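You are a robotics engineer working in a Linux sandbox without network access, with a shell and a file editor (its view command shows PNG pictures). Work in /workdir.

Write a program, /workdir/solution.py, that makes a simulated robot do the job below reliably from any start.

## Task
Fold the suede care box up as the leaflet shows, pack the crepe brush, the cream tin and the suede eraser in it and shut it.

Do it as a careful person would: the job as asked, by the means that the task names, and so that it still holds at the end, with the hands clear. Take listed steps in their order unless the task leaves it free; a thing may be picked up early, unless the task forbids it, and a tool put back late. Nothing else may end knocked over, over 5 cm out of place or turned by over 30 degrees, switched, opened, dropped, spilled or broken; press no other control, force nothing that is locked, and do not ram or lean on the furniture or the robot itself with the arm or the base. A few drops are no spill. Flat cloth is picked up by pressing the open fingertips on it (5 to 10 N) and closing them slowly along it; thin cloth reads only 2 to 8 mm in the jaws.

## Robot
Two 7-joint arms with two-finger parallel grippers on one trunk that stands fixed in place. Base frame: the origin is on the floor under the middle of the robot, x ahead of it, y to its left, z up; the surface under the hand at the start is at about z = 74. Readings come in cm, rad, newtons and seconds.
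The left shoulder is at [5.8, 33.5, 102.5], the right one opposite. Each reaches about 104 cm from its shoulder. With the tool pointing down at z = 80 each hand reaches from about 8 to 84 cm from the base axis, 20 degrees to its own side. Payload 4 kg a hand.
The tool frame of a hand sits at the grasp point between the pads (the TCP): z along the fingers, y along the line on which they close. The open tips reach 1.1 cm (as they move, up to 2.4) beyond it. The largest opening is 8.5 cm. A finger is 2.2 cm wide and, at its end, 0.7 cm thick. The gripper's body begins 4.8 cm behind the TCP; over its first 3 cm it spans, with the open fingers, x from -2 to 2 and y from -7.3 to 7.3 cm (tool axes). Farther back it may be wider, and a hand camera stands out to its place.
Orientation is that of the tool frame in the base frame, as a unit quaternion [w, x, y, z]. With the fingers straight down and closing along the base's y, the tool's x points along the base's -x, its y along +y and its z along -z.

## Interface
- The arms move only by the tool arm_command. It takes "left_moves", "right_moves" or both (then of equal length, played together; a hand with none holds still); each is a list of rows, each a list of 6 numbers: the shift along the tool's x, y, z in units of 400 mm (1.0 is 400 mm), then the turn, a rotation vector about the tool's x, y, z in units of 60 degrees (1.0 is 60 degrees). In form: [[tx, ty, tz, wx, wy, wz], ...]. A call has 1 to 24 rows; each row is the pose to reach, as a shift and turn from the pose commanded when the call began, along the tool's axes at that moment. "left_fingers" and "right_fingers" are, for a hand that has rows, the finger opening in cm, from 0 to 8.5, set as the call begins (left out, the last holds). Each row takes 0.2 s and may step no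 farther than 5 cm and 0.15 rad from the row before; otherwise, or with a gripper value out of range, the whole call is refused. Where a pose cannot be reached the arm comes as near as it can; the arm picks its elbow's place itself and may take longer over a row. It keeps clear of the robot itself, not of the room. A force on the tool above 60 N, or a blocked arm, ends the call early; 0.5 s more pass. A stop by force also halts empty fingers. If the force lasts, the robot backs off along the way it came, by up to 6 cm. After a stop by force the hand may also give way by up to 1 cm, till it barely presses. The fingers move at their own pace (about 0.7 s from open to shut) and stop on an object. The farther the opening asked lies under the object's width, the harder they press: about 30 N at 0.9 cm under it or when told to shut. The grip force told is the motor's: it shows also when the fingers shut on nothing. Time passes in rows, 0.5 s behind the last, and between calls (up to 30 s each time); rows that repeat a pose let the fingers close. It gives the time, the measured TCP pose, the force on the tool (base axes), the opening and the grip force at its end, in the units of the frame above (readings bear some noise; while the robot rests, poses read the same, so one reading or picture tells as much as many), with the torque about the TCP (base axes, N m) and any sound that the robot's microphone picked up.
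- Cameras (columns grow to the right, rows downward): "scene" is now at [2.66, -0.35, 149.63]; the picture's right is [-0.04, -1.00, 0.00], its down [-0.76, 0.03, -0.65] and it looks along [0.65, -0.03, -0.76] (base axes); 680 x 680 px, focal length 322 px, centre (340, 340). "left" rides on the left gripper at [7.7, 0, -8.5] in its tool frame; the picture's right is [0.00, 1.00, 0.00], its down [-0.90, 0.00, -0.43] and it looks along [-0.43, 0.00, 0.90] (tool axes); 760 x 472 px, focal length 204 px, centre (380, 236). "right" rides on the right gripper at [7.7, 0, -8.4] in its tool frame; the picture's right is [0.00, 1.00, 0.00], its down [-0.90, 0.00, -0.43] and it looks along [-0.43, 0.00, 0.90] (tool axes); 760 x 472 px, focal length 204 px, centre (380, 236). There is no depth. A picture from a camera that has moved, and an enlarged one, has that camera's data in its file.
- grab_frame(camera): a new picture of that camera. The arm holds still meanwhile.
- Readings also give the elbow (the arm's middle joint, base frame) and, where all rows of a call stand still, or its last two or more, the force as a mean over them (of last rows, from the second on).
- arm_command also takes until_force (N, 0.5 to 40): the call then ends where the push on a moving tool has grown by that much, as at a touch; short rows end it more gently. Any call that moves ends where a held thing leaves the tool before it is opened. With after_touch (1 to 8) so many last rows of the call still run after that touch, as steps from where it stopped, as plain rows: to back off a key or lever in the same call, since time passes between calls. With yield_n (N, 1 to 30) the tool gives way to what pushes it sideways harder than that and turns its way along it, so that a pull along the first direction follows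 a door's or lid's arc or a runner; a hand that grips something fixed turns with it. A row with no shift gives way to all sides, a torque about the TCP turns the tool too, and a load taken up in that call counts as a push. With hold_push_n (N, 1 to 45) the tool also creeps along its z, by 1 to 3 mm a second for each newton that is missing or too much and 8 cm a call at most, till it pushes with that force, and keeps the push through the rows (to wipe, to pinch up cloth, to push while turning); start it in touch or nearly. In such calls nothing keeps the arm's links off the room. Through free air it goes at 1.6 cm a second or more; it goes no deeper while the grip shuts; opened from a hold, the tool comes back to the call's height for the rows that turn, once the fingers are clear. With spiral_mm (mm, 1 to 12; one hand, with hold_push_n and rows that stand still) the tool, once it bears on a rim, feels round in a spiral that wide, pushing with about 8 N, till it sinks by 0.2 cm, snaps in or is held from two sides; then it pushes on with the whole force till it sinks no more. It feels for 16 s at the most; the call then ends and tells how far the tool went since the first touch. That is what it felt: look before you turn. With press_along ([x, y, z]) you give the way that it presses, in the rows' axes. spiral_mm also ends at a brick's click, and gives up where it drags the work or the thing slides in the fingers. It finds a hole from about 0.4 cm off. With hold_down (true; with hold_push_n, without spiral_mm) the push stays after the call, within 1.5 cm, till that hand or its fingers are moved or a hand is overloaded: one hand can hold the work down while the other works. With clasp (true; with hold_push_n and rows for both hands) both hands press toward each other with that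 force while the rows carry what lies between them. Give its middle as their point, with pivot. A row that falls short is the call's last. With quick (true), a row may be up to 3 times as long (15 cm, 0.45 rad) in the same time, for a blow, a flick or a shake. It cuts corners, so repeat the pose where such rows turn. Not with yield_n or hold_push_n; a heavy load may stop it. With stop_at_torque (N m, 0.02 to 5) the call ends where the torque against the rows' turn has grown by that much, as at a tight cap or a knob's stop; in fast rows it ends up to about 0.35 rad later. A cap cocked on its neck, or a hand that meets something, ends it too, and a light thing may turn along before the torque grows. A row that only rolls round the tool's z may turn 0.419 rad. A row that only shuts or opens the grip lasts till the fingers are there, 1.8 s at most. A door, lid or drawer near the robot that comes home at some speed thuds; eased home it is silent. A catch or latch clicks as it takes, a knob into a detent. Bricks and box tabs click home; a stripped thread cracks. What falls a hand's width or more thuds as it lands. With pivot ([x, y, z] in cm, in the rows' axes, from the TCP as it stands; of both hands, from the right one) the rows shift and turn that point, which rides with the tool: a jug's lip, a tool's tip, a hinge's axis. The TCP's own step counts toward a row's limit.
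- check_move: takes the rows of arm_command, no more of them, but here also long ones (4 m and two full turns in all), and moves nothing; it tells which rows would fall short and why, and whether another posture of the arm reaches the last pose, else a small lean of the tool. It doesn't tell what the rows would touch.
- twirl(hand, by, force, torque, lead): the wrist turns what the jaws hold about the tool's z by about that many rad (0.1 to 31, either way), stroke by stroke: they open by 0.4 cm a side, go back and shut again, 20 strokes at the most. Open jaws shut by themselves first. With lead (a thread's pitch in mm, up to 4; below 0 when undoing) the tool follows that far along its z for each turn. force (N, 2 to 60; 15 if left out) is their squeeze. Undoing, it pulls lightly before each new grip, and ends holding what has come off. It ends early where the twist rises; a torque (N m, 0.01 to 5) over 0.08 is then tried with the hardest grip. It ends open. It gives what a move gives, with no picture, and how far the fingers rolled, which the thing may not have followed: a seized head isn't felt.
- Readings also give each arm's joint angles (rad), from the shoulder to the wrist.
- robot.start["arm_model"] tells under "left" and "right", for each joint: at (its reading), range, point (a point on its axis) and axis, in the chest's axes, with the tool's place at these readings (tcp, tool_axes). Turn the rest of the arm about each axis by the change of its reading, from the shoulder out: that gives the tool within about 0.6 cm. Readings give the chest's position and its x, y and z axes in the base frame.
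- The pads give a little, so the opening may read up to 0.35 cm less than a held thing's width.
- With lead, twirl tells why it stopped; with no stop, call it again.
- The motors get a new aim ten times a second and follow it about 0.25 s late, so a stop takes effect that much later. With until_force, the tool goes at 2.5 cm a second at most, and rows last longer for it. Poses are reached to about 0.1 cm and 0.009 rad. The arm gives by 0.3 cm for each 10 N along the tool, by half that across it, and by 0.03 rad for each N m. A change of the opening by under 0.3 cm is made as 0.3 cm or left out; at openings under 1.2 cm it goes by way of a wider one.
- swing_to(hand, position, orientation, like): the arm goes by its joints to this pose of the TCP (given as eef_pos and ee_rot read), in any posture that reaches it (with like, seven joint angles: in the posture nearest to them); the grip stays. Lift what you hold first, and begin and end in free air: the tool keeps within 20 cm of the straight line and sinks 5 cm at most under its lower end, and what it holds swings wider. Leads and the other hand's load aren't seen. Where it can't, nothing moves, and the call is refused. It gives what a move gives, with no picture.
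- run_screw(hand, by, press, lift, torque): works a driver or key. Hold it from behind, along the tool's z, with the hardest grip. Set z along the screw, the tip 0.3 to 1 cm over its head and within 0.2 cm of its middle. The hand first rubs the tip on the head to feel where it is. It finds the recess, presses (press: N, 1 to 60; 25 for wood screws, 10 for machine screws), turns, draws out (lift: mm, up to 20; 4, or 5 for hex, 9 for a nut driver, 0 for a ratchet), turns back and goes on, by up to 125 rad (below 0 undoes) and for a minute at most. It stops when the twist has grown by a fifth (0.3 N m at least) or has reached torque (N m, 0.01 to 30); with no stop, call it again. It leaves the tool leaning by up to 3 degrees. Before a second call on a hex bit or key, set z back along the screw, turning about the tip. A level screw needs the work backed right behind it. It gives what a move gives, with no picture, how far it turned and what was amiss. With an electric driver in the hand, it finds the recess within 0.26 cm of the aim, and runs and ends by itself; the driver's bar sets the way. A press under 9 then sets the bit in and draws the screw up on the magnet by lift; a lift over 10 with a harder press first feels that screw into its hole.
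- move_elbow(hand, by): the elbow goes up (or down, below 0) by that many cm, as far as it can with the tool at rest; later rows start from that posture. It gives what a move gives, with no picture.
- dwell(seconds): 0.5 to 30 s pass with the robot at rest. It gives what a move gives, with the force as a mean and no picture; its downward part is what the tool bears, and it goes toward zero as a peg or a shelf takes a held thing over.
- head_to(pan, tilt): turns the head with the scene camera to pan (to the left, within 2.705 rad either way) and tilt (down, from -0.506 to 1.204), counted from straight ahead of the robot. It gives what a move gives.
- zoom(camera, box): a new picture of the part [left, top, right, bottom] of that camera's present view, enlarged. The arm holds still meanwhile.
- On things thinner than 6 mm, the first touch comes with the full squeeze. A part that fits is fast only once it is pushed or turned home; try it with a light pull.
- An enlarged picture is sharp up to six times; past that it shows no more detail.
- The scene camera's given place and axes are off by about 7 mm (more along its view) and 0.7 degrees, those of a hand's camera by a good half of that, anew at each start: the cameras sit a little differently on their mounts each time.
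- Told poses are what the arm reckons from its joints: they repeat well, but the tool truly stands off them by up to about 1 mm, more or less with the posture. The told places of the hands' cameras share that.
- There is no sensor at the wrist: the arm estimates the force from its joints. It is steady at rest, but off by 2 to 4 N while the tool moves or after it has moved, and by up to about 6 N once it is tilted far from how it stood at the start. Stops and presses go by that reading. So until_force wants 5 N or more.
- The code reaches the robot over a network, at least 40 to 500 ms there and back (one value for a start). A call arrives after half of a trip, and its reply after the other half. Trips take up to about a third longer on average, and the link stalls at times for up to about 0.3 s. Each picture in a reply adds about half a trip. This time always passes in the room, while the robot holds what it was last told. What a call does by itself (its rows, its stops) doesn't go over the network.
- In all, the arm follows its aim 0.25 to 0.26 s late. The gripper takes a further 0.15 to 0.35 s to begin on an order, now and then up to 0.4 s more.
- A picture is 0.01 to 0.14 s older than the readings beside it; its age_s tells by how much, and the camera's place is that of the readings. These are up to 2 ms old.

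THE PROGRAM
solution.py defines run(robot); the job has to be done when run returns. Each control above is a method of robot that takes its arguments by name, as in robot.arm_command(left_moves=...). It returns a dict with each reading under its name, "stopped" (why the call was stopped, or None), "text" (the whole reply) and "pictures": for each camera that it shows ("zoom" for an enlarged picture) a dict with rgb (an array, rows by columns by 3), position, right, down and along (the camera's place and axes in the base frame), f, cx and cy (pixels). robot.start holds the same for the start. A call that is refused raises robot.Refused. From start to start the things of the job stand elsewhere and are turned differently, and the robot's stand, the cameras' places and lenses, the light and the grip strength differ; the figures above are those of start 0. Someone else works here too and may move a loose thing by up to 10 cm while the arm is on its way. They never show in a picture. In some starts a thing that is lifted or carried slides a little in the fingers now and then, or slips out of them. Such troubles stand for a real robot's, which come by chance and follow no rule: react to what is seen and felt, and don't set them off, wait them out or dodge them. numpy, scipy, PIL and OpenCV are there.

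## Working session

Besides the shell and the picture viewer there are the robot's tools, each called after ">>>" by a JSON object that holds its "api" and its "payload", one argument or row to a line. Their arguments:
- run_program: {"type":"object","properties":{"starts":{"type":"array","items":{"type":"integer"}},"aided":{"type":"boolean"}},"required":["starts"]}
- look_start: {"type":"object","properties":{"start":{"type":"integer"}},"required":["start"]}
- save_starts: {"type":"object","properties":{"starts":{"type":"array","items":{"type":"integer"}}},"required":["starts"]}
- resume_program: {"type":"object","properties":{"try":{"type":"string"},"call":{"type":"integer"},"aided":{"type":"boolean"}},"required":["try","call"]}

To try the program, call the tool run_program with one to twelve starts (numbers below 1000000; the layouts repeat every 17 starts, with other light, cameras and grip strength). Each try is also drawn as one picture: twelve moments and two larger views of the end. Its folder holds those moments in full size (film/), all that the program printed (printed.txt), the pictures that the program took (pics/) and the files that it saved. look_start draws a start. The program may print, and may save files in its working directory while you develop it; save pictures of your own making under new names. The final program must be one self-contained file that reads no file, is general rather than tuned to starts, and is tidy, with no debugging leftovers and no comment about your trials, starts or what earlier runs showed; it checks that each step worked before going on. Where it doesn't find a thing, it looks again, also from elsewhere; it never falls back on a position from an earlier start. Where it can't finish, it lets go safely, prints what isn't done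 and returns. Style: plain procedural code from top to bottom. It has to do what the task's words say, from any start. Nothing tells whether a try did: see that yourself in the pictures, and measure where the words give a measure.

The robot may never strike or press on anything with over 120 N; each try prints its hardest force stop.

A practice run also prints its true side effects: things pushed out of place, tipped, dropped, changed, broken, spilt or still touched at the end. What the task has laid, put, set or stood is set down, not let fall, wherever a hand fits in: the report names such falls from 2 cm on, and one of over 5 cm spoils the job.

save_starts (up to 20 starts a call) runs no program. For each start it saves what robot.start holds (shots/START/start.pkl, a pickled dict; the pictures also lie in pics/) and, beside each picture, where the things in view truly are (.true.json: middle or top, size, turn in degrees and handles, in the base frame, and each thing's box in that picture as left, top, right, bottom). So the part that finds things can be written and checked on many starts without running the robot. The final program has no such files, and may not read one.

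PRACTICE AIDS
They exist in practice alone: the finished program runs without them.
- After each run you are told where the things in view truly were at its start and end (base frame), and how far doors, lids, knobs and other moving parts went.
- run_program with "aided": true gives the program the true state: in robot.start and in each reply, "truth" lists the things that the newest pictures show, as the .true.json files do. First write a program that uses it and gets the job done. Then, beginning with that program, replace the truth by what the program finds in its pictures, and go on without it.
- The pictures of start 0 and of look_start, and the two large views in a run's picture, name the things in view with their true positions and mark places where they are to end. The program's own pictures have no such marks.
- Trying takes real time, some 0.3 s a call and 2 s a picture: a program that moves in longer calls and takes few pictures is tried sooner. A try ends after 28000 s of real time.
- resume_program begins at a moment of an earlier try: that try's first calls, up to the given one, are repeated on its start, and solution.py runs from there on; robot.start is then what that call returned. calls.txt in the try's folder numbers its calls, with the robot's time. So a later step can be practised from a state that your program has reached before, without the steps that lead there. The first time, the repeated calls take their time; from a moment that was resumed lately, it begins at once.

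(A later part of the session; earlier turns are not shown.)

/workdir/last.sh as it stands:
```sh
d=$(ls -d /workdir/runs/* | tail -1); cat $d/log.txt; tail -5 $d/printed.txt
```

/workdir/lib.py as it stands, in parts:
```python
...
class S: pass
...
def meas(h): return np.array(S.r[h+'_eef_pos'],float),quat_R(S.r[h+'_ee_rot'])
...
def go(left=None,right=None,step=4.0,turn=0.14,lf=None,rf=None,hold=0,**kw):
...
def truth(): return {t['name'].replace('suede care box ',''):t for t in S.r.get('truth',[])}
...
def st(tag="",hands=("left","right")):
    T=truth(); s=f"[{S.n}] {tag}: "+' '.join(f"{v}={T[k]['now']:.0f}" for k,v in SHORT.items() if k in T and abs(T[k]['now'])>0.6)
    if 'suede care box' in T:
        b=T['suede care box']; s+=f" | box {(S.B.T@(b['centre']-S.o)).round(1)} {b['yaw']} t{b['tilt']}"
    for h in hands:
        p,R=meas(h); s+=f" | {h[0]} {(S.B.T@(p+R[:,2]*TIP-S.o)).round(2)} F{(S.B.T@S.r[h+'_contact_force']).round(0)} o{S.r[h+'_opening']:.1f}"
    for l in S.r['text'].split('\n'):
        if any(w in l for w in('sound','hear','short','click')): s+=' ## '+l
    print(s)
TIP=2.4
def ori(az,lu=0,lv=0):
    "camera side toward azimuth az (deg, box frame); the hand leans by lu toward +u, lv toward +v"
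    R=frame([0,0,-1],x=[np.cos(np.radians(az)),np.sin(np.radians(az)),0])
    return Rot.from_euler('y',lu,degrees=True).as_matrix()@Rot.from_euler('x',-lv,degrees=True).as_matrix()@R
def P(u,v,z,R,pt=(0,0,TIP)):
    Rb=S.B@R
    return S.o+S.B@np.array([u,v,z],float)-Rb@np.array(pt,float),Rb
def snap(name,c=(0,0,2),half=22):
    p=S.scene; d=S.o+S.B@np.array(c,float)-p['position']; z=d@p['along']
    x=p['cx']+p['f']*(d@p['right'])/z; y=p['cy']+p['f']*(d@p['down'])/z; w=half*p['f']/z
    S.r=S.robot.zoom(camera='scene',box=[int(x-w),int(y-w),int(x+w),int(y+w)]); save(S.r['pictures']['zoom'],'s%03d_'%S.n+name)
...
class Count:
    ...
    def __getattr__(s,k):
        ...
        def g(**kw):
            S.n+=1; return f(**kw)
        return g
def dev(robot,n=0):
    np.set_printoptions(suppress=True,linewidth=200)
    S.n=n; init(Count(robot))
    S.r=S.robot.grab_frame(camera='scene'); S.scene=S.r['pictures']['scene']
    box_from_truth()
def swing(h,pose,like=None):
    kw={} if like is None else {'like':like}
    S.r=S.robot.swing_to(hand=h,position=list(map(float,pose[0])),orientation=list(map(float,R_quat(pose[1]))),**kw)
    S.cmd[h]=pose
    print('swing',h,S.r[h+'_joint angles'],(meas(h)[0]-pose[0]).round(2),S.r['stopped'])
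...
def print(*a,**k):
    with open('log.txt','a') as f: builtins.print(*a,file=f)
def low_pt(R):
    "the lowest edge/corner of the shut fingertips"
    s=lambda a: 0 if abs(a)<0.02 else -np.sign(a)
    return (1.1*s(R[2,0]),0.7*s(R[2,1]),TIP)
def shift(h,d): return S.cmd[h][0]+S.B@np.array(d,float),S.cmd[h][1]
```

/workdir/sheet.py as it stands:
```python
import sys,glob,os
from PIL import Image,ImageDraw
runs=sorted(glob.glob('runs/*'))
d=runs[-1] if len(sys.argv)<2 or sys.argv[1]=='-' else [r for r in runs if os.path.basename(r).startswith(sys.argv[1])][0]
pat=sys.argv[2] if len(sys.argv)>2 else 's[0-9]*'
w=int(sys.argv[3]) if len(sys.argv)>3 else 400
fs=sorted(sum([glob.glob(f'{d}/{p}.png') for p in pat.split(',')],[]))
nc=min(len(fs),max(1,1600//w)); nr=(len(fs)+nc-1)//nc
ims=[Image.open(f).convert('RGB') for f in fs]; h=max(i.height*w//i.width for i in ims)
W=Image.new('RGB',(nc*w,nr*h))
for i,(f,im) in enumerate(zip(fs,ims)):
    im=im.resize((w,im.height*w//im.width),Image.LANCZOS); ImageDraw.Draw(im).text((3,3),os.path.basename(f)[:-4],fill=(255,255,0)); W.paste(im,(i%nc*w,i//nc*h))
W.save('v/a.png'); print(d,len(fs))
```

```bash
cd /workdir && cat lib.py > solution.py; cat >> solution.py <<'EOF'
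def boxu(): return (S.B.T@(truth()['suede care box']['centre']-S.o))[0]
def run(robot):
    dev(robot,4)
    RL=ori(90,0,35); H=['right']
    go(left=P(3,0,1.5,RL,low_pt(RL)))
    go(left=[P(3,0,0.3,RL,low_pt(RL)),P(2.2,0.5,-1.7,RL,low_pt(RL))],step=0.4); st('down')
    for name,RR,pt,op in (('xface',ori(0),(1.1,0,TIP),0),('pad',ori(-90,-6,0),(0,4.27,1.1),8.5)):
        go(right=shift('right',[-2,0,4]),rf=op)
        go(right=[P(-15,0,4,RR,pt),P(-15,0,1,RR,pt)]); 
        z0=-0.1+(0.07 if op else 0)
        go(right=P(-14.5,0,z0,RR,pt),step=0.4); st(name,H)
        b=boxu()
        for d in (0.3,0.6):
            go(right=P(b-13.77+d,0,z0,RR,pt),step=0.3); st(f'in {d}',H)
        for a in (4,8,12,16,20,25,30,40):
            t=np.radians(a); r=5.12-0.6
            go(right=P(b-8.65-r*np.cos(t),0,z0+r*np.sin(t),RR,pt),step=0.3); st(f'arc {a}',H)
        go(right=shift('right',[-3,0,0]),step=1); st('release',H)
EOF
sed -i "s/{T\[k\]\['now'\]:.0f}/{T[k]['now']:.1f}/" lib.py solution.py
```

```text
(no output)
```

>>> {"api": "resume_program", "payload": {
  "try": "005_start2",
  "call": 4,
  "aided": true
}}

```text
start 2: the program ran to its end; ended at 69 s after 31 calls; force stops 0; side effects: care box is still touched; picture: runs/010_start2/film.png
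truly, at the start (base frame, cm): suede care box middle [63.0, -13.6, 74.1], turned -178.0 degrees; crepe brush middle [66.3, 24.7, 75.3], turned -1.0 degrees; suede care box inside top [63.0, -13.8, 74.3], turned -178.0 degrees; cream tin middle [63.1, 11.5, 75.1], turned 102.0 degrees; suede eraser middle [53.3, 9.9, 74.9], turned 9.0 degrees; suede care box right back ear middle [52.1, -24.1, 74.1], turned to 0.0 degrees (shut 90.0, open 0.0); suede care box right side middle [51.8, -14.0, 74.1], turned to -0.0 degrees (shut 90.0, open 0.0); suede care box right lid wing middle [53.4, -34.2, 74.1], turned to 0.0 degrees (shut 90.0, open 0.0); suede care box back wall middle [63.3, -23.9, 74.1], turned to -0.0 degrees (shut 90.0, open 0.0); suede care box right front ear middle [51.5, -3.7, 74.1], turned to -0.0 degrees (shut 90.0, open 0.0); suede care box lid middle [63.6, -33.6, 74.1], turned to 0.0 degrees (shut 90.0, open 0.0); suede care box front wall middle [62.7, -3.4, 74.1], turned to -0.0 degrees (shut 90.0, open 0.0); suede care box wall top middle [62.6, -0.5, 74.1], turned to -0.0 degrees (shut 90.0, open 0.0); suede care box left back ear middle [74.5, -23.5, 74.1], turned to 0.0 degrees (shut 90.0, open 0.0); suede care box lid flap middle [63.8, -42.8, 74.1], turned to 0.0 degrees (shut 90.0, open 0.0); suede care box left side middle [74.2, -13.3, 74.1], turned to -0.0 degrees (shut 90.0, open 0.0)
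truly, at the end (base frame, cm): suede care box middle [62.9, -13.6, 74.1], turned -178.0 degrees; crepe brush middle [66.3, 24.7, 75.3], turned -1.0 degrees; suede care box inside top [62.9, -13.7, 74.3], turned -178.0 degrees; cream tin middle [63.1, 11.5, 75.1], turned 102.0 degrees; suede eraser middle [53.3, 9.9, 74.9], turned 9.0 degrees; suede care box right side middle [51.8, -13.9, 74.6], turned to 10.5 degrees (shut 90.0, open 0.0); suede care box left side middle [74.1, -13.2, 74.2], turned to 0.0 degrees (shut 90.0, open 0.0); suede care box front wall middle [62.6, -3.3, 74.2], turned to 0.0 degrees (shut 90.0, open 0.0); suede care box right back ear middle [52.1, -24.1, 74.6], turned to 0.0 degrees (shut 90.0, open 0.0); suede care box right front ear middle [51.5, -3.7, 74.6], turned to 0.0 degrees (shut 90.0, open 0.0); suede care box back wall middle [63.2, -23.8, 74.1], turned to 0.0 degrees (shut 90.0, open 0.0); suede care box left front ear middle [73.8, -3.0, 74.2], turned to 0.0 degrees (shut 90.0, open 0.0); suede care box wall top middle [62.5, -0.5, 74.2], turned to -0.0 degrees (shut 90.0, open 0.0); suede care box left back ear middle [74.4, -23.4, 74.2], turned to 0.0 degrees (shut 90.0, open 0.0); suede care box inner wall middle [62.5, 2.4, 74.2], turned to -0.0 degrees (shut 90.0, open 0.0); suede care box right lid wing middle [53.4, -34.1, 74.2], turned to 0.0 degrees (shut 90.0, open 0.0)
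truly, parts that move: suede care box right back ear turns from 90 (shut) to 0 (open) degrees: 0 at the start, 0 to 0 on the way, 0 at the end; suede care box right side turns from 90 (shut) to 0 (open) degrees: -0 at the start, -0 to 32.4 on the way, 10.5 at the end; suede care box right lid wing turns from 90 (shut) to 0 (open) degrees: 0 at the start, 0 to 0 on the way, 0 at the end; suede care box back wall turns from 90 (shut) to 0 (open) degrees: -0 at the start, -0 to -0 on the way, 0 at the end; suede care box right front ear turns from 90 (shut) to 0 (open) degrees: -0 at the start, -0 to -0 on the way, 0 at the end; suede care box lid turns from 90 (shut) to 0 (open) degrees: 0 at the start, 0 to 0 on the way, -0 at the end; suede care box front wall turns from 90 (shut) to 0 (open) degrees: -0 at the start, -0 to -0 on the way, 0 at the end; suede care box wall top turns from 90 (shut) to 0 (open) degrees: -0 at the start, -0 to -0 on the way, -0 at the end
```

```bash
cd /workdir && sh last.sh
```

```text
[7] down:  | box [-0.1  0.   0.1] -178.0 t0 | l [ 2.92 -0.87  0.9 ] F[ 6. -2. 17.] o0.0 | r [-15.53  -3.93   1.01] F[1. 1. 2.] o0.0
[10] xface:  | box [-0.1  0.   0.1] -178.0 t0 | r [-15.67  -0.03   0.01] F[-2. -1.  2.] o0.0
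[11] in 0.3:  | box [-0.1  0.   0.1] -178.0 t0 | r [-14.92  -0.    -0.01] F[-4. -0.  4.] o0.0
[12] in 0.6:  | box [-0.1  0.   0.1] -178.0 t0 | r [-14.92  -0.01  -0.01] F[-9. -1.  6.] o0.0
[13] arc 4:  | box [-0.1  0.   0.1] -178.0 t0 | r [-14.91  -0.01   0.02] F[-7. -0.  0.] o0.0
[14] arc 8: Sn=2.7 | box [-0.1  0.   0.1] -178.0 t0 | r [-14.92  -0.03   0.26] F[-8. -2. -0.] o0.0
[15] arc 12: Sn=6.4 | box [-0.1  0.   0.1] -178.0 t0 | r [-14.9   -0.01   0.59] F[-7. -1. -3.] o0.0
[16] arc 16: Sn=9.5 | box [-0.1  0.   0.1] -178.0 t0 | r [-14.86   0.01   0.87] F[-7. -2. -1.] o0.0
[17] arc 20:  | box [-0.1  0.   0.1] -178.0 t0 | r [-14.15   0.02   1.42] F[ 0. -2.  0.] o0.0
[18] arc 25:  | box [-0.1  0.   0.1] -178.0 t0 | r [-13.93  -0.04   1.87] F[ 1. -1. -0.] o0.0
[19] arc 30:  | box [-0.1  0.   0.1] -178.0 t0 | r [-13.82  -0.04   2.13] F[ 1. -2. -0.] o0.0
[20] arc 40:  | box [-0.1  0.   0.1] -178.0 t0 | r [-13.36  -0.01   2.81] F[-0. -3.  1.] o0.0
[21] release:  | box [-0.1  0.   0.1] -178.0 t0 | r [-16.39  -0.04   2.84] F[ 3. -1.  0.] o0.0
[24] pad:  | box [-0.1  0.   0.1] -178.0 t0 | r [-10.13   0.    -0.84] F[ 0. -0.  1.] o8.5
[25] in 0.3:  | box [-0.1  0.   0.1] -178.0 t0 | r [-9.45  0.01 -0.88] F[-4. -3.  4.] o8.5
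[26] in 0.6:  | box [-0.1  0.   0.1] -178.0 t0 | r [-9.44  0.02 -0.9 ] F[-7. -2.  3.] o8.6
[27] arc 4: Sn=0.9 | box [-0.1  0.   0.1] -178.0 t0 | r [-9.43  0.02 -0.81] F[-7. -1.  0.] o8.5
[28] arc 8: Sn=4.0 | box [-0.1  0.   0.1] -178.0 t0 | r [-9.4   0.02 -0.54] F[-6. -1. -1.] o8.5
[29] arc 12: Sn=6.7 | box [-0.1  0.   0.1] -178.0 t0 | r [-9.36  0.01 -0.29] F[-7. -2. -1.] o8.5
[30] arc 16: Sn=10.9 | box [-0.1  0.   0.1] -178.0 t0 | r [-9.29  0.02  0.09] F[-6. -1. -2.] o8.5
[31] arc 20: Sn=13.8 | box [-0.1  0.   0.1] -178.0 t0 | r [-9.26  0.02  0.32] F[-8. -3. -2.] o8.5
[32] arc 25: Sn=18.3 | box [-0.1  0.   0.1] -178.0 t0 | r [-9.14 -0.02  0.71] F[-8. -3.  0.] o8.6
[33] arc 30: Sn=23.2 | box [-0.1  0.   0.1] -178.0 t0 | r [-8.96  0.    1.1 ] F[-8. -1.  0.] o8.6
[34] arc 40: Sn=32.4 | box [-0.1  0.   0.1] -178.0 t0 | r [-8.56  0.02  1.82] F[-10.  -1.   1.] o8.6
[35] release: Sn=10.5 | box [-0.1  0.   0.1] -178.0 t0 | r [-10.79  -0.03   2.07] F[ 0. -2.  1.] o8.5
```

```bash
cd /workdir && cat > prim.py <<'EOF'

def tip_len(o): return np.sqrt(5.715**2-(o/2-0.54)**2)-3.27
def rel(p): return S.B.T@(np.array(p)-S.o)
def at(h,pt):
    p,R=meas(h); return rel(p+R@np.array(pt,float))
def force(h): return S.B.T@np.array(S.r[h+'_contact_force'])
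def mv(h,w,f=None,**kw): return go(**{h:w,h[0]+'f':f},**kw)
def hop(h,pose,z=8.5,f=None):
    "over the top to this pose"
    p,R=S.cmd[h]; top=S.o[2]+z+TIP
    mv(h,[(np.r_[p[:2],max(p[2],top)],R)])
    mv(h,[(np.r_[pose[0][:2],max(top,pose[0][2])],pose[1]),pose],f=f,step=3)
def relocate():
    T=truth(); b=T['suede care box']; a=np.radians(b['yaw']-180)
    if 'left side' in T and 'right side' in T:
        d=np.array(T['left side']['pivot'])-T['right side']['pivot']; a2=np.arctan2(d[1],d[0]); a=a2+0.5*np.angle(np.exp(1j*(a-a2)))
    S.o=np.array([*b['centre'][:2],74.0]); S.B=Rot.from_euler('z',a).as_matrix()
def hold(h,u,v,n=20,lean=25,lu=0):
    R=ori(90,lu,lean) if h=='left' else ori(-90,lu,-lean)
    hop(h,P(u,v,1.2,R,low_pt(R)),f=0)
    f0=force(h)
    mv(h,P(u,v,-0.5,R,low_pt(R)),step=0.5)
    for i in range(4):
        f=force(h)-f0
        if abs(f[2]-n)<3 and np.hypot(f[0],f[1])<2.5: break
        mv(h,shift(h,[0.05*f[0],0.05*f[1],np.clip(0.06*(f[2]-n),-0.8,0.8)]),step=0.5)
    st('hold',[h])
def unhold(h):
    p,R=meas(h)
    mv(h,[(p+[0,0,0.1],S.cmd[h][1]),(p+[0,0,1.0],S.cmd[h][1])],step=0.5)
def raise_panel(h,hinge,out,r,az,to,op=3.5,lean=6,d=0.6,rho=None,log=False):
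    hinge=np.array([*hinge,0.14]); out=np.array([*out,0.0]); up=np.array([0,0,1.])
    R=ori(az,lean*out[0],lean*out[1]); s=np.sign(R[:,1]@out); pt=(0,s*op/2,tip_len(op))
    W=lambda a,z: P(*(hinge+a*out)[:2],z,R,pt)
    hop(h,W(r+1.0,1.2),f=op)
    mv(h,[W(r+0.9,-0.06),W(r-d,-0.06)],step=0.4)
    e=(at(h,pt)-hinge)@out; st(f'edge {e-r:.2f} z {at(h,pt)[2]:.2f}',[h])
    hinge=hinge+out*(e+0.06-r)
    arc=[W((r-d)*np.cos(t),-0.03+(r-d)*np.sin(t)) for t in np.radians(np.arange(0,61,5))]
    mv(h,arc,step=0.5); st('60',[h])
    rho=rho or r-1.3
    def E(t,q): return W(q*np.cos(t)+0.14*np.sin(t),0.14+q*np.sin(t)-0.14*np.cos(t))
    if to>60:
        mv(h,[E(np.radians(a),np.interp(a,[60,85],[r-d-0.1,rho])) for a in np.linspace(65,to,8)],step=0.8); st(f'to {to}',[h])
    return E
def ear(h,su,sv,to,z=3.4,rho=4.3,lean=10):
    R=ori(90,0,lean) if h=='left' else ori(-90,0,-lean)
    hinge=np.array([8.65*su,7.32*sv])
    def W(a,gap=0):
        t=np.radians(a); d=np.array([-su*np.sin(t),sv*np.cos(t)]); n=np.array([su*np.cos(t),sv*np.sin(t)])
        w=0.14+0.75*abs(n[0])+1.1*abs(n[1])+gap
        return P(*(hinge+d*rho+n*w),z,R)
    hop(h,W(-20),f=0)
    mv(h,[W(a) for a in np.linspace(-10,to,14)],step=1.5); st(f'ear {to}',[h])
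    mv(h,[W(a) for a in np.linspace(to,to-35,4)],step=1.5); st('let go',[h])
EOF
cat lib.py prim.py > solution.py; cat >> solution.py <<'EOF'
def run(robot):
    dev(robot)
    swing('left',P(0,18,20,ori(90,0,25)),[-0.5,0.6,0,1.5,0,1.0,1.9])
    swing('right',P(-10,-10,20,ori(-90)),[-0.5,0.6,0,1.5,0,1.0,-1.9])
    snap('0',(0,-6,0),30)
    hold('left',4,2)
    E=raise_panel('right',(-8.65,-0.5),(-1,0),5.12,-90,90)
    for a,w in ((60,0),(90,20),(60,10),(105,0),(70,0),(116,0),(80,10)):
        mv('right',E(np.radians(a),3.8),step=0.8); st(a,['right'])
        if w: S.r=S.robot.dwell(seconds=w); st('dwell',[])
    snap('near')
    mv('right',shift('right',[0,-6,6])); unhold('left'); relocate()
    hop('right',P(13,-2,9,ori(-90)))
    hold('left',-4,2)
    E=raise_panel('right',(8.65,-0.5),(1,0),5.12,-90,116)
    snap('far')
    mv('right',E(np.radians(80),3.8),step=0.8); st('let go',['right'])
    relocate()
    ear('right',1,-1,112)
    snap('ear')
    ear('right',-1,-1,112)
    snap('ear')
EOF
```

```text
(no output)
```

>>> {"api": "run_program", "payload": {
  "starts": [2],
  "aided": true
}}

```text
start 2: the program ran to its end; ended at 140 s after 52 calls; force stops 0; side effects: care box is still touched; picture: runs/011_start2/film.png
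truly, at the start (base frame, cm): suede care box middle [63.0, -13.6, 74.1], turned -178.0 degrees; crepe brush middle [66.3, 24.7, 75.3], turned -1.0 degrees; suede care box inside top [63.0, -13.8, 74.3], turned -178.0 degrees; cream tin middle [63.1, 11.5, 75.1], turned 102.0 degrees; suede eraser middle [53.3, 9.9, 74.9], turned 9.0 degrees; suede care box right back ear middle [52.1, -24.1, 74.1], turned to 0.0 degrees (shut 90.0, open 0.0); suede care box right side middle [51.8, -14.0, 74.1], turned to -0.0 degrees (shut 90.0, open 0.0); suede care box right lid wing middle [53.4, -34.2, 74.1], turned to 0.0 degrees (shut 90.0, open 0.0); suede care box back wall middle [63.3, -23.9, 74.1], turned to -0.0 degrees (shut 90.0, open 0.0); suede care box right front ear middle [51.5, -3.7, 74.1], turned to -0.0 degrees (shut 90.0, open 0.0); suede care box lid middle [63.6, -33.6, 74.1], turned to 0.0 degrees (shut 90.0, open 0.0); suede care box front wall middle [62.7, -3.4, 74.1], turned to -0.0 degrees (shut 90.0, open 0.0); suede care box wall top middle [62.6, -0.5, 74.1], turned to -0.0 degrees (shut 90.0, open 0.0); suede care box left back ear middle [74.5, -23.5, 74.1], turned to 0.0 degrees (shut 90.0, open 0.0); suede care box lid flap middle [63.8, -42.8, 74.1], turned to 0.0 degrees (shut 90.0, open 0.0); suede care box left side middle [74.2, -13.3, 74.1], turned to -0.0 degrees (shut 90.0, open 0.0)
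truly, at the end (base frame, cm): suede care box middle [63.2, -13.7, 74.1], turned -178.0 degrees; crepe brush middle [66.3, 24.7, 75.3], turned -1.0 degrees; suede care box inside top [63.2, -13.9, 74.3], turned -178.0 degrees; cream tin middle [63.1, 11.5, 75.1], turned 102.0 degrees; suede eraser middle [53.3, 9.9, 74.9], turned 9.0 degrees; suede care box right side middle [52.0, -14.1, 74.2], turned to 0.0 degrees (shut 90.0, open 0.0); suede care box front wall middle [62.8, -3.5, 74.2], turned to 0.0 degrees (shut 90.0, open 0.0); suede care box right front ear middle [51.6, -3.9, 74.2], turned to 0.0 degrees (shut 90.0, open 0.0); suede care box wall top middle [62.7, -0.6, 74.2], turned to -0.0 degrees (shut 90.0, open 0.0); suede care box back wall middle [63.5, -24.0, 74.1], turned to 0.0 degrees (shut 90.0, open 0.0); suede care box right back ear middle [52.3, -24.3, 74.2], turned to 0.0 degrees (shut 90.0, open 0.0); suede care box inner wall middle [62.6, 2.2, 74.2], turned to -0.0 degrees (shut 90.0, open 0.0); suede care box lid middle [63.8, -33.7, 74.1], turned to -0.0 degrees (shut 90.0, open 0.0); suede care box right lid wing middle [53.7, -34.3, 74.2], turned to 0.0 degrees (shut 90.0, open 0.0); suede care box left side middle [74.4, -13.4, 74.2], turned to 0.0 degrees (shut 90.0, open 0.0); suede care box left front ear middle [74.0, -3.1, 74.2], turned to 0.0 degrees (shut 90.0, open 0.0)
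truly, parts that move: suede care box right back ear turns from 90 (shut) to 0 (open) degrees: 0 at the start, 0 to 0 on the way, 0 at the end; suede care box right side turns from 90 (shut) to 0 (open) degrees: -0 at the start, -0 to -0 on the way, 0 at the end; suede care box right lid wing turns from 90 (shut) to 0 (open) degrees: 0 at the start, 0 to 0 on the way, 0 at the end; suede care box back wall turns from 90 (shut) to 0 (open) degrees: -0 at the start, -0 to -0 on the way, 0 at the end; suede care box right front ear turns from 90 (shut) to 0 (open) degrees: -0 at the start, -0 to -0 on the way, 0 at the end; suede care box lid turns from 90 (shut) to 0 (open) degrees: 0 at the start, 0 to 0 on the way, -0 at the end; suede care box front wall turns from 90 (shut) to 0 (open) degrees: -0 at the start, -0 to -0 on the way, 0 at the end; suede care box wall top turns from 90 (shut) to 0 (open) degrees: -0 at the start, -0 to -0 on the way, -0 at the end
```

```bash
cd /workdir && sh last.sh; python3 sheet.py - 's[0-9]*' 400
```

```text
swing left [0.49, 0.754, 0.489, 1.171, 2.342, -1.299, 1.644] [-0.01 -0.04 -0.04] None
swing right [-0.044, 0.508, -0.363, 1.492, 0.187, 1.176, -1.885] [-0.    0.02  0.  ] None
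[10] hold:  | box [-0.  -0.1  0.1] -178.0 t0 | l [4.07 0.95 0.73] F[-1.  0. 16.] o0.0
[13] edge -0.15 z 0.01:  | box [-0.  -0.1  0.1] -178.0 t0 | r [-11.87  -0.5    0.09] F[-7. -2.  4.] o3.6
[14] 60:  | box [ 0.1 -0.1  0.1] -178.0 t0 | r [-9.08 -0.53  4.  ] F[ 1. -3.  1.] o3.5
[15] to 90:  | box [ 0.1 -0.1  0.1] -178.0 t0 | r [-6.99 -0.46  4.1 ] F[ 1. -2.  1.] o3.5
[16] 60:  | box [ 0.1 -0.1  0.1] -178.0 t0 | r [-8.79 -0.5   3.53] F[-0. -1.  0.] o3.5
[17] 90:  | box [ 0.1 -0.1  0.1] -178.0 t0 | r [-7.   -0.52  4.01] F[ 1. -2.  0.] o3.5
[18] dwell:  | box [ 0.1 -0.1  0.1] -178.0 t0
[19] 60:  | box [ 0.1 -0.1  0.1] -178.0 t0 | r [-8.8  -0.5   3.53] F[-0. -2.  0.] o3.5
[20] dwell:  | box [ 0.1 -0.1  0.1] -178.0 t0
[21] 105:  | box [ 0.1 -0.1  0.1] -178.0 t0 | r [-5.97 -0.52  3.9 ] F[ 1. -1.  1.] o3.5
[22] 70:  | box [ 0.1 -0.1  0.1] -178.0 t0 | r [-8.28 -0.49  3.75] F[-1. -1. -1.] o3.5
[23] 116:  | box [ 0.1 -0.1  0.1] -178.0 t0 | r [-5.27 -0.56  3.77] F[-1.  0.  0.] o3.5
[24] 80:  | box [ 0.1 -0.1  0.1] -178.0 t0 | r [-7.64 -0.53  4.02] F[ 1. -1. -0.] o3.5
[25] dwell:  | box [ 0.1 -0.1  0.1] -178.0 t0
[35] hold:  | box [ 0.1 -0.   0.1] -178.0 t0 | l [-3.97  0.94  0.73] F[ 0. -0. 18.] o0.0
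[38] edge -0.64 z 7.69:  | box [ 0.1 -0.   0.1] -178.0 t0 | r [11.38 -2.03  7.6 ] F[ 1. -1.  3.] o3.5
[39] 60:  | box [ 0.1 -0.   0.1] -178.0 t0 | r [ 8.21 -2.02 11.21] F[ 1. -2.  1.] o3.5
[40] to 116:  | box [ 0.1 -0.   0.1] -178.0 t0 | r [ 4.46 -2.01 10.52] F[ 1. -1.  1.] o3.5
[42] let go:  | box [ 0.1 -0.   0.1] -178.0 t0 | r [ 6.68 -2.02 11.04] F[ 0. -1. -1.] o3.5
[45] ear 112:  | box [0.  0.  0.1] -178.0 t0 | r [ 3.88 -8.56 10.15] F[ 2.  1. -1.] o0.0
[46] let go:  | box [0.  0.  0.1] -178.0 t0 | r [  4.44 -11.15  10.25] F[-0. -0.  1.] o0.0
[50] ear 112:  | box [0.  0.  0.1] -178.0 t0 | r [-4.4  -8.56  9.2 ] F[ 1. -2.  0.] o0.0
[51] let go:  | box [0.  0.  0.1] -178.0 t0 | r [ -5.03 -11.12   9.21] F[-0.  0.  1.] o0.0
runs/011_start2 5
```

View /workdir/v/a.png

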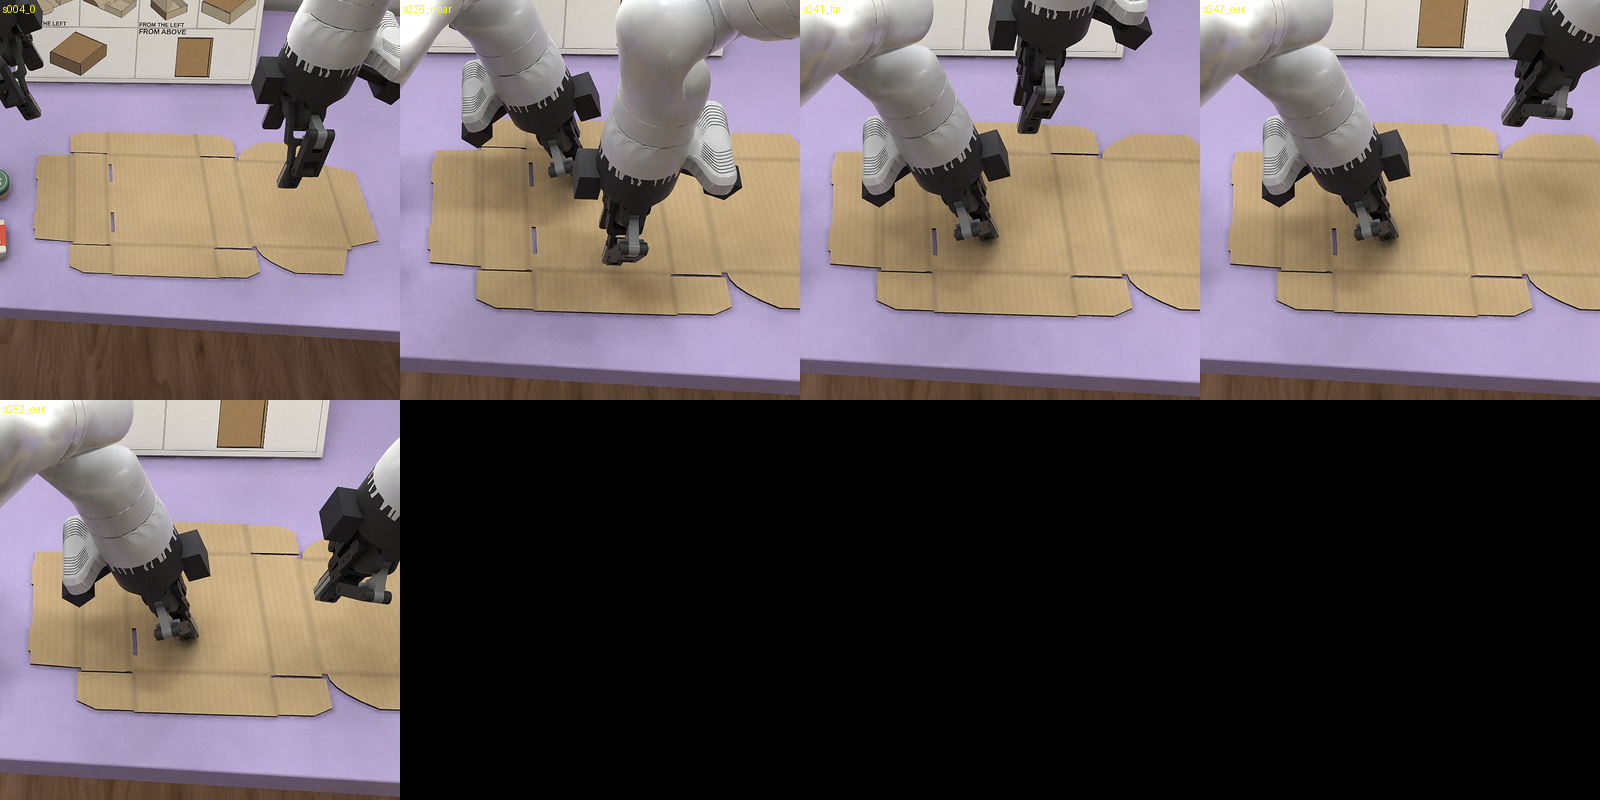

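```bash
cd /workdir && python3 - <<'EOF'
s=open('lib.py').read()
s=s.replace("""            S.n+=1; return f(**kw)""","""            S.n+=1; r=f(**kw)
            for l in r['text'].split('\\n'):
                if l and not l.startswith(('clock','left_','right_','chest','head pan','left joints allow','right joints allow')) and k not in('zoom','grab_frame'): print(f'   <{S.n}>',l[:300])
            return r""")
s=s.replace("""    for l in S.r['text'].split('\\n'):
        if any(w in l for w in('sound','hear','short','click')): s+=' ## '+l
""","")
open('lib.py','w').write(s)
EOF
cat lib.py prim.py > solution.py; cat >> solution.py <<'EOF'
def run(robot):
    dev(robot,4)
    hold('left',4,1,22)
    h='right'
    for op,lean,d,per,calls in ((3.5,6,0.6,3,6),(8.5,6,0.6,5,1),(8.5,6,0.6,2,1),(3.5,6,0.6,2,1),(6,4,0.6,5,1),(6,4,0.9,5,1),(6,4,0.4,5,1),(3.5,12,0.6,5,1)):
        R=ori(-90,-lean); pt=(0,op/2,tip_len(op)); b=rel(truth()['suede care box']['centre'])[0]
        W=lambda a,z: P(b-8.65-a,-0.5,z,R,pt); r=5.12
        hop(h,W(r+1.0,1.2),z=3,f=op)
        mv(h,[W(r+0.9,-0.06),W(r-d,-0.06)],step=0.4); print('CASE',op,lean,d,per,calls,'E',at(h,pt).round(2),force(h).round(0))
        A=np.arange(per,20.1,per)
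        for c in np.array_split(A,calls):
            mv(h,[W((r-d)*np.cos(t),-0.03+(r-d)*np.sin(t)) for t in np.radians(c)],step=0.5); print('  ',c[-1],truth()['right side']['now'],at(h,pt).round(2),force(h).round(0))
        mv(h,shift(h,[-2,0,0.5]),step=1); st('release',[])
    mv('right',P(-7.6,-6.5,10,ori(-90))); hop('right',P(13,-2,9,ori(-90))); st('x')
    mv('right',S.cmd['right']); st('x')
EOF
```

```text
(no output)
```

>>> {"api": "resume_program", "payload": {
  "try": "011_start2",
  "call": 4,
  "aided": true
}}

```text
start 2: the program ran to its end; ended at 105 s after 56 calls; force stops 0; side effects: care box is still touched; picture: runs/012_start2/film.png
truly, at the start (base frame, cm): suede care box middle [63.0, -13.6, 74.1], turned -178.0 degrees; crepe brush middle [66.3, 24.7, 75.3], turned -1.0 degrees; suede care box inside top [63.0, -13.8, 74.3], turned -178.0 degrees; cream tin middle [63.1, 11.5, 75.1], turned 102.0 degrees; suede eraser middle [53.3, 9.9, 74.9], turned 9.0 degrees; suede care box right back ear middle [52.1, -24.1, 74.1], turned to 0.0 degrees (shut 90.0, open 0.0); suede care box right side middle [51.8, -14.0, 74.1], turned to -0.0 degrees (shut 90.0, open 0.0); suede care box right lid wing middle [53.4, -34.2, 74.1], turned to 0.0 degrees (shut 90.0, open 0.0); suede care box back wall middle [63.3, -23.9, 74.1], turned to -0.0 degrees (shut 90.0, open 0.0); suede care box right front ear middle [51.5, -3.7, 74.1], turned to -0.0 degrees (shut 90.0, open 0.0); suede care box lid middle [63.6, -33.6, 74.1], turned to 0.0 degrees (shut 90.0, open 0.0); suede care box front wall middle [62.7, -3.4, 74.1], turned to -0.0 degrees (shut 90.0, open 0.0); suede care box wall top middle [62.6, -0.5, 74.1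], turned to -0.0 degrees (shut 90.0, open 0.0); suede care box left back ear middle [74.5, -23.5, 74.1], turned to 0.0 degrees (shut 90.0, open 0.0); suede care box lid flap middle [63.8, -42.8, 74.1], turned to 0.0 degrees (shut 90.0, open 0.0); suede care box left side middle [74.2, -13.3, 74.1], turned to -0.0 degrees (shut 90.0, open 0.0)
truly, at the end (base frame, cm): suede care box middle [63.2, -13.8, 74.1], turned -178.0 degrees; crepe brush middle [66.3, 24.7, 75.3], turned -1.0 degrees; suede care box inside top [63.2, -14.0, 74.3], turned -178.0 degrees; cream tin middle [63.1, 11.5, 75.1], turned 102.0 degrees; suede eraser middle [53.3, 9.9, 74.9], turned 9.0 degrees; suede care box left side middle [74.4, -13.3, 74.2], turned to 0.0 degrees (shut 90.0, open 0.0); suede care box front wall middle [62.8, -3.6, 74.2], turned to 0.0 degrees (shut 90.0, open 0.0); suede care box left front ear middle [74.0, -3.1, 74.2], turned to 0.0 degrees (shut 90.0, open 0.0); suede care box back wall middle [63.7, -24.0, 74.1], turned to 0.0 degrees (shut 90.0, open 0.0); suede care box wall top middle [62.7, -0.7, 74.2], turned to -0.0 degrees (shut 90.0, open 0.0); suede care box left back ear middle [74.8, -23.5, 74.2], turned to 0.0 degrees (shut 90.0, open 0.0); suede care box right side middle [52.0, -14.2, 74.2], turned to 0.1 degrees (shut 90.0, open 0.0); suede care box inner wall middle [62.6, 2.2, 74.2], turned to -0.0 degrees (shut 90.0, open 0.0); suede care box right front ear middle [51.6, -4.0, 74.2], turned to 0.0 degrees (shut 90.0, open 0.0); suede care box right back ear middle [52.5, -24.4, 74.2], turned to 0.0 degrees (shut 90.0, open 0.0); suede care box left lid wing middle [74.2, -33.6, 74.2], turned to 0.0 degrees (shut 90.0, open 0.0)
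truly, parts that move: suede care box right back ear turns from 90 (shut) to 0 (open) degrees: 0 at the start, 0 to 0 on the way, 0 at the end; suede care box right side turns from 90 (shut) to 0 (open) degrees: -0 at the start, -0 to 13.8 on the way, 0.1 at the end; suede care box right lid wing turns from 90 (shut) to 0 (open) degrees: 0 at the start, 0 to 0 on the way, 0 at the end; suede care box back wall turns from 90 (shut) to 0 (open) degrees: -0 at the start, -0 to -0 on the way, 0 at the end; suede care box right front ear turns from 90 (shut) to 0 (open) degrees: -0 at the start, -0 to -0 on the way, 0 at the end; suede care box lid turns from 90 (shut) to 0 (open) degrees: 0 at the start, 0 to 0 on the way, -0 at the end; suede care box front wall turns from 90 (shut) to 0 (open) degrees: -0 at the start, -0 to -0 on the way, 0 at the end; suede care box wall top turns from 90 (shut) to 0 (open) degrees: -0 at the start, -0 to -0 on the way, -0 at the end
```

```bash
cd /workdir && sh last.sh
```

```text
[11] hold:  | box [-0.  -0.1  0.1] -178.0 t0 | l [4.15 0.03 0.7 ] F[-1.  1. 20.] o0.0
CASE 3.5 6 0.6 3 6 E [-13.6   -0.57   0.03] [-5. -2.  3.]
   3.0 0.0 [-13.61  -0.57   0.03] [-5. -2.  0.]
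   6.0 2.4 [-13.58  -0.59   0.23] [-6. -2. -1.]
   9.0 4.4 [-13.57  -0.61   0.42] [-5. -3. -1.]
   12.0 7.3 [-13.53  -0.6    0.68] [-6. -0. -0.]
   15.0 9.4 [-13.48  -0.61   0.85] [-6. -1. -1.]
   18.0 11.9 [-13.44  -0.6    1.1 ] [-5. -1. -1.]
[21] release:  | box [ 0.1 -0.1  0.1] -178.0 t0
CASE 8.5 6 0.6 5 1 E [-13.61  -0.5    0.04] [-9. -0.  5.]
   20.0 13.3 [-13.41  -0.57   1.22] [-7. -1. -2.]
[26] release:  | box [ 0.1 -0.1  0.1] -178.0 t0
CASE 8.5 6 0.6 2 1 E [-13.59  -0.53   0.04] [-7. -1.  6.]
   20.0 13.3 [-13.39  -0.58   1.22] [-9. -2. -2.]
[31] release:  | box [ 0.1 -0.1  0.1] -178.0 t0
CASE 3.5 6 0.6 2 1 E [-13.49  -0.5    0.01] [-6. -1.  4.]
   20.0 13.2 [-13.32  -0.54   1.2 ] [-7. -1. -1.]
[36] release:  | box [ 0.2 -0.2  0.1] -178.0 t0
CASE 6 4 0.6 5 1 E [-13.47  -0.5   -0.01] [-7. -1.  5.]
   20.0 13.8 [-13.31  -0.53   1.22] [-7. -0. -2.]
[41] release:  | box [ 0.2 -0.2  0.1] -178.0 t0
CASE 6 4 0.9 5 1 E [-13.44  -0.5   -0.02] [-10.  -1.   6.]
   20.0 12.9 [-13.24  -0.57   1.12] [-13.  -2.  -2.]
[46] release:  | box [ 0.2 -0.2  0.1] -178.0 t0
CASE 6 4 0.4 5 1 E [-13.46  -0.52   0.01] [-3.  1.  3.]
   20.0 0.1 [-12.86  -0.6    1.58] [ 1. -1.  1.]
[51] release:  | box [ 0.2 -0.2  0.1] -178.0 t0
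CASE 3.5 12 0.6 5 1 E [-13.36  -0.53   0.08] [-6. -0.  5.]
   20.0 12.4 [-13.23  -0.56   1.21] [-4. -1. -2.]
[56] release:  | box [ 0.2 -0.2  0.1] -178.0 t0
[59] x:  | box [ 0.2 -0.2  0.1] -178.0 t0 | l [ 4.32 -0.01  0.71] F[ 2. -2. 19.] o0.0 | r [12.99 -2.15  8.93] F[-0. -2. -1.] o3.5
[60] x:  | box [ 0.2 -0.2  0.1] -178.0 t0 | l [ 4.32 -0.01  0.71] F[ 2. -2. 19.] o0.0 | r [13.   -2.15  8.97] F[-0. -2. -1.] o3.5
```

```bash
cd /workdir && sed -i 's/op=3.5,lean=6,d=0.6/op=4.5,lean=5,d=0.9/' prim.py && python3 - <<'EOF'
s=open('prim.py').read()
s=s.replace("""    arc=[W((r-d)*np.cos(t),-0.03+(r-d)*np.sin(t)) for t in np.radians(np.arange(0,61,5))]
    mv(h,arc,step=0.5); st('60',[h])""","""    arc=[W((r-d)*np.cos(t),-0.03+(r-d)*np.sin(t)) for t in np.radians(np.arange(5,61,5))]
    for i in range(0,12,2 if log else 12):
        mv(h,arc[i:i+(2 if log else 12)],step=0.5); st(f'arc {at(h,pt).round(2)}',[h])""")
open('prim.py','w').write(s)
EOF
cat lib.py prim.py > solution.py; cat >> solution.py <<'EOF'
def run(robot):
    dev(robot,4)
    hold('left',4,1,22)
    E=raise_panel('right',(-8.65,-0.5),(-1,0),5.12,-90,90,log=True)
    for a,w in ((55,0),(90,20),(55,10),(105,0),(65,0),(116,0),(75,10)):
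        mv('right',E(np.radians(a),3.8),step=0.8); st(a,[])
        if w: S.r=S.robot.dwell(seconds=w); st('dwell',[])
    snap('near')
    mv('right',shift('right',[0,-6,6])); unhold('left'); relocate()
    hop('right',P(13,-2,9,ori(-90)))
    hold('left',-4,1,22)
    print(S.r['text'])
    E=raise_panel('right',(8.65,-0.5),(1,0),5.12,-90,116)
    snap('far',half=60)
EOF
```

```text
(no output)
```

>>> {"api": "resume_program", "payload": {
  "try": "011_start2",
  "call": 4,
  "aided": true
}}

```text
start 2: the program ran to its end; ended at 129 s after 44 calls; force stops 0; side effects: care box is still touched; picture: runs/013_start2/film.png
truly, at the start (base frame, cm): suede care box middle [63.0, -13.6, 74.1], turned -178.0 degrees; crepe brush middle [66.3, 24.7, 75.3], turned -1.0 degrees; suede care box inside top [63.0, -13.8, 74.3], turned -178.0 degrees; cream tin middle [63.1, 11.5, 75.1], turned 102.0 degrees; suede eraser middle [53.3, 9.9, 74.9], turned 9.0 degrees; suede care box right back ear middle [52.1, -24.1, 74.1], turned to 0.0 degrees (shut 90.0, open 0.0); suede care box right side middle [51.8, -14.0, 74.1], turned to -0.0 degrees (shut 90.0, open 0.0); suede care box right lid wing middle [53.4, -34.2, 74.1], turned to 0.0 degrees (shut 90.0, open 0.0); suede care box back wall middle [63.3, -23.9, 74.1], turned to -0.0 degrees (shut 90.0, open 0.0); suede care box right front ear middle [51.5, -3.7, 74.1], turned to -0.0 degrees (shut 90.0, open 0.0); suede care box lid middle [63.6, -33.6, 74.1], turned to 0.0 degrees (shut 90.0, open 0.0); suede care box front wall middle [62.7, -3.4, 74.1], turned to -0.0 degrees (shut 90.0, open 0.0); suede care box wall top middle [62.6, -0.5, 74.1], turned to -0.0 degrees (shut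 90.0, open 0.0); suede care box left back ear middle [74.5, -23.5, 74.1], turned to 0.0 degrees (shut 90.0, open 0.0); suede care box lid flap middle [63.8, -42.8, 74.1], turned to 0.0 degrees (shut 90.0, open 0.0); suede care box left side middle [74.2, -13.3, 74.1], turned to -0.0 degrees (shut 90.0, open 0.0)
truly, at the end (base frame, cm): suede care box middle [63.5, -13.7, 74.1], turned -178.0 degrees; crepe brush middle [66.3, 24.7, 75.3], turned -1.0 degrees; suede care box inside top [63.5, -13.8, 74.3], turned -178.0 degrees; cream tin middle [63.1, 11.5, 75.1], turned 102.0 degrees; suede eraser middle [53.3, 9.9, 74.9], turned 9.0 degrees; suede care box right side middle [52.3, -14.1, 74.2], turned to 0.1 degrees (shut 90.0, open 0.0); suede care box front wall middle [63.1, -3.4, 74.2], turned to 0.0 degrees (shut 90.0, open 0.0); suede care box right front ear middle [51.9, -3.8, 74.2], turned to 0.0 degrees (shut 90.0, open 0.0); suede care box back wall middle [63.8, -23.9, 74.2], turned to 0.0 degrees (shut 90.0, open 0.0); suede care box wall top middle [63.0, -0.6, 74.2], turned to -0.0 degrees (shut 90.0, open 0.0); suede care box right back ear middle [52.7, -24.3, 74.2], turned to 0.0 degrees (shut 90.0, open 0.0); suede care box left side middle [74.7, -13.2, 74.2], turned to 0.0 degrees (shut 90.0, open 0.0); suede care box inner wall middle [62.9, 2.3, 74.2], turned to -0.0 degrees (shut 90.0, open 0.0); suede care box left back ear middle [75.0, -23.4, 74.2], turned to 0.0 degrees (shut 90.0, open 0.0); suede care box left front ear middle [74.3, -3.0, 74.2], turned to 0.0 degrees (shut 90.0, open 0.0); suede care box lid middle [64.2, -33.6, 74.2], turned to -0.0 degrees (shut 90.0, open 0.0)
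truly, parts that move: suede care box right back ear turns from 90 (shut) to 0 (open) degrees: 0 at the start, 0 to 0 on the way, 0 at the end; suede care box right side turns from 90 (shut) to 0 (open) degrees: -0 at the start, -0 to 12.2 on the way, 0.1 at the end; suede care box right lid wing turns from 90 (shut) to 0 (open) degrees: 0 at the start, 0 to 0 on the way, 0 at the end; suede care box back wall turns from 90 (shut) to 0 (open) degrees: -0 at the start, -0 to -0 on the way, 0 at the end; suede care box right front ear turns from 90 (shut) to 0 (open) degrees: -0 at the start, -0 to -0 on the way, 0 at the end; suede care box lid turns from 90 (shut) to 0 (open) degrees: 0 at the start, 0 to 0 on the way, -0 at the end; suede care box front wall turns from 90 (shut) to 0 (open) degrees: -0 at the start, -0 to -0 on the way, 0 at the end; suede care box wall top turns from 90 (shut) to 0 (open) degrees: -0 at the start, -0 to -0 on the way, -0 at the end
```

```bash
cd /workdir && sh last.sh; python3 sheet.py - 's[0-9]*' 500
```

```text
[11] hold:  | box [-0.  -0.1  0.1] -178.0 t0 | l [4.11 0.05 0.71] F[-1. -1. 19.] o0.0
[14] edge -0.20 z 0.01:  | box [-0.  -0.1  0.1] -178.0 t0 | r [-11.31  -0.5   -0.05] F[-10.  -0.   6.] o4.7
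[15] arc [-13.35  -0.55   0.42]: Sn=4.8 | box [ 0.2 -0.1  0.1] -178.0 t0 | r [-11.09  -0.55   0.37] F[-8. -1. -0.] o4.7
[16] arc [-13.2   -0.61   1.1 ]: Sn=12.2 | box [ 0.3 -0.1  0.1] -178.0 t0 | r [-10.94  -0.61   1.04] F[-11.  -1.  -2.] o4.7
[17] arc [-12.22  -0.54   2.09]:  | box [ 0.5 -0.   0.1] -178.0 t0 | r [-9.96 -0.55  2.07] F[ 1. -1. -0.] o4.5
[18] arc [-11.77  -0.52   2.66]:  | box [ 0.5 -0.   0.1] -178.0 t0 | r [-9.51 -0.53  2.64] F[ 1. -2. -0.] o4.5
[19] arc [-11.25  -0.54   3.2 ]:  | box [ 0.5 -0.   0.1] -178.0 t0 | r [-8.99 -0.55  3.18] F[ 1. -1.  0.] o4.5
[20] arc [-10.65  -0.5    3.59]:  | box [ 0.5 -0.   0.1] -178.0 t0 | r [-8.39 -0.52  3.57] F[ 1. -1. -0.] o4.5
[21] to 90:  | box [ 0.5 -0.   0.1] -178.0 t0 | r [-6.4  -0.54  3.93] F[ 1. -0.  0.] o4.5
[22] 55:  | box [ 0.5 -0.   0.1] -178.0 t0
[23] 90:  | box [ 0.5 -0.   0.1] -178.0 t0
[24] dwell:  | box [ 0.5 -0.   0.1] -178.0 t0
[25] 55:  | box [ 0.5 -0.   0.1] -178.0 t0
[26] dwell:  | box [ 0.4 -0.   0.1] -178.0 t0
[27] 105:  | box [ 0.4 -0.   0.1] -178.0 t0
[28] 65:  | box [ 0.4 -0.   0.1] -178.0 t0
[29] 116:  | box [ 0.4 -0.   0.1] -178.0 t0
[30] 75:  | box [ 0.4 -0.   0.1] -178.0 t0
[31] dwell:  | box [ 0.4 -0.   0.1] -178.0 t0
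[42] hold:  | box [ 0.1 -0.1  0.1] -178.0 t0 | l [-3.87  0.08  0.68] F[ 1.  1. 20.] o0.0
clock: 118.8
left_eef_pos: [59.45, -12.62, 76.84]
left_ee_rot: [0.166, 0.678, 0.701, -0.148]
left_contact_force: [0.6, 1.5, 19.8]
left_moment: [0.14, 0.1, -0.06]
left_opening: 0.0
left_finger_force: 22.3
left_joint angles: [0.733, 1.068, 0.396, 1.176, 2.169, -0.887, 1.583]
left_elbow: [33.81, 8.71, 122.58]
right_eef_pos: [76.21, -15.35, 85.38]
right_ee_rot: [-0.002, 0.718, -0.696, 0.004]
right_contact_force: [0.4, -0.9, 0.5]
right_moment: [0.18, 0.08, 0.07]
right_opening: 4.54
right_finger_force: 0.1
right_joint angles: [0.241, 1.363, -0.209, 0.054, 0.209, 1.717, -1.792]
right_elbow: [46.09, -23.7, 111.3]
left joints allow a turn about the tool's z of: [1.92, -4.712]
chest position: [-0.02, 0.01, 102.48]
chest axes: [[1.0, 0.0, 0.0004], [0.0, 1.0, -0.0002], [-0.0004, 0.0002, 1.0]]
head pan, tilt: [0.063, 0.894]
   <44> right hand out of reach, approached as far as the arm can: row 1 (row 1: joint 4 at its end (1 is at the shoulder); short by 1.6 cm and 0.087 rad)
[45] edge -0.50 z 7.76:  | box [ 0.1 -0.1  0.1] -178.0 t0 | r [11.02 -2.18  7.52] F[-1. -1.  0.] o4.5
[46] arc [10.32 -2.2  11.19]:  | box [ 0.1 -0.1  0.1] -178.0 t0 | r [ 8.07 -2.2  10.95] F[-0.  0.  1.] o4.5
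[47] to 116:  | box [ 0.1 -0.1  0.1] -178.0 t0 | r [ 4.45 -2.18 10.6 ] F[ 1. -0.  1.] o4.5
runs/013_start2 2
```

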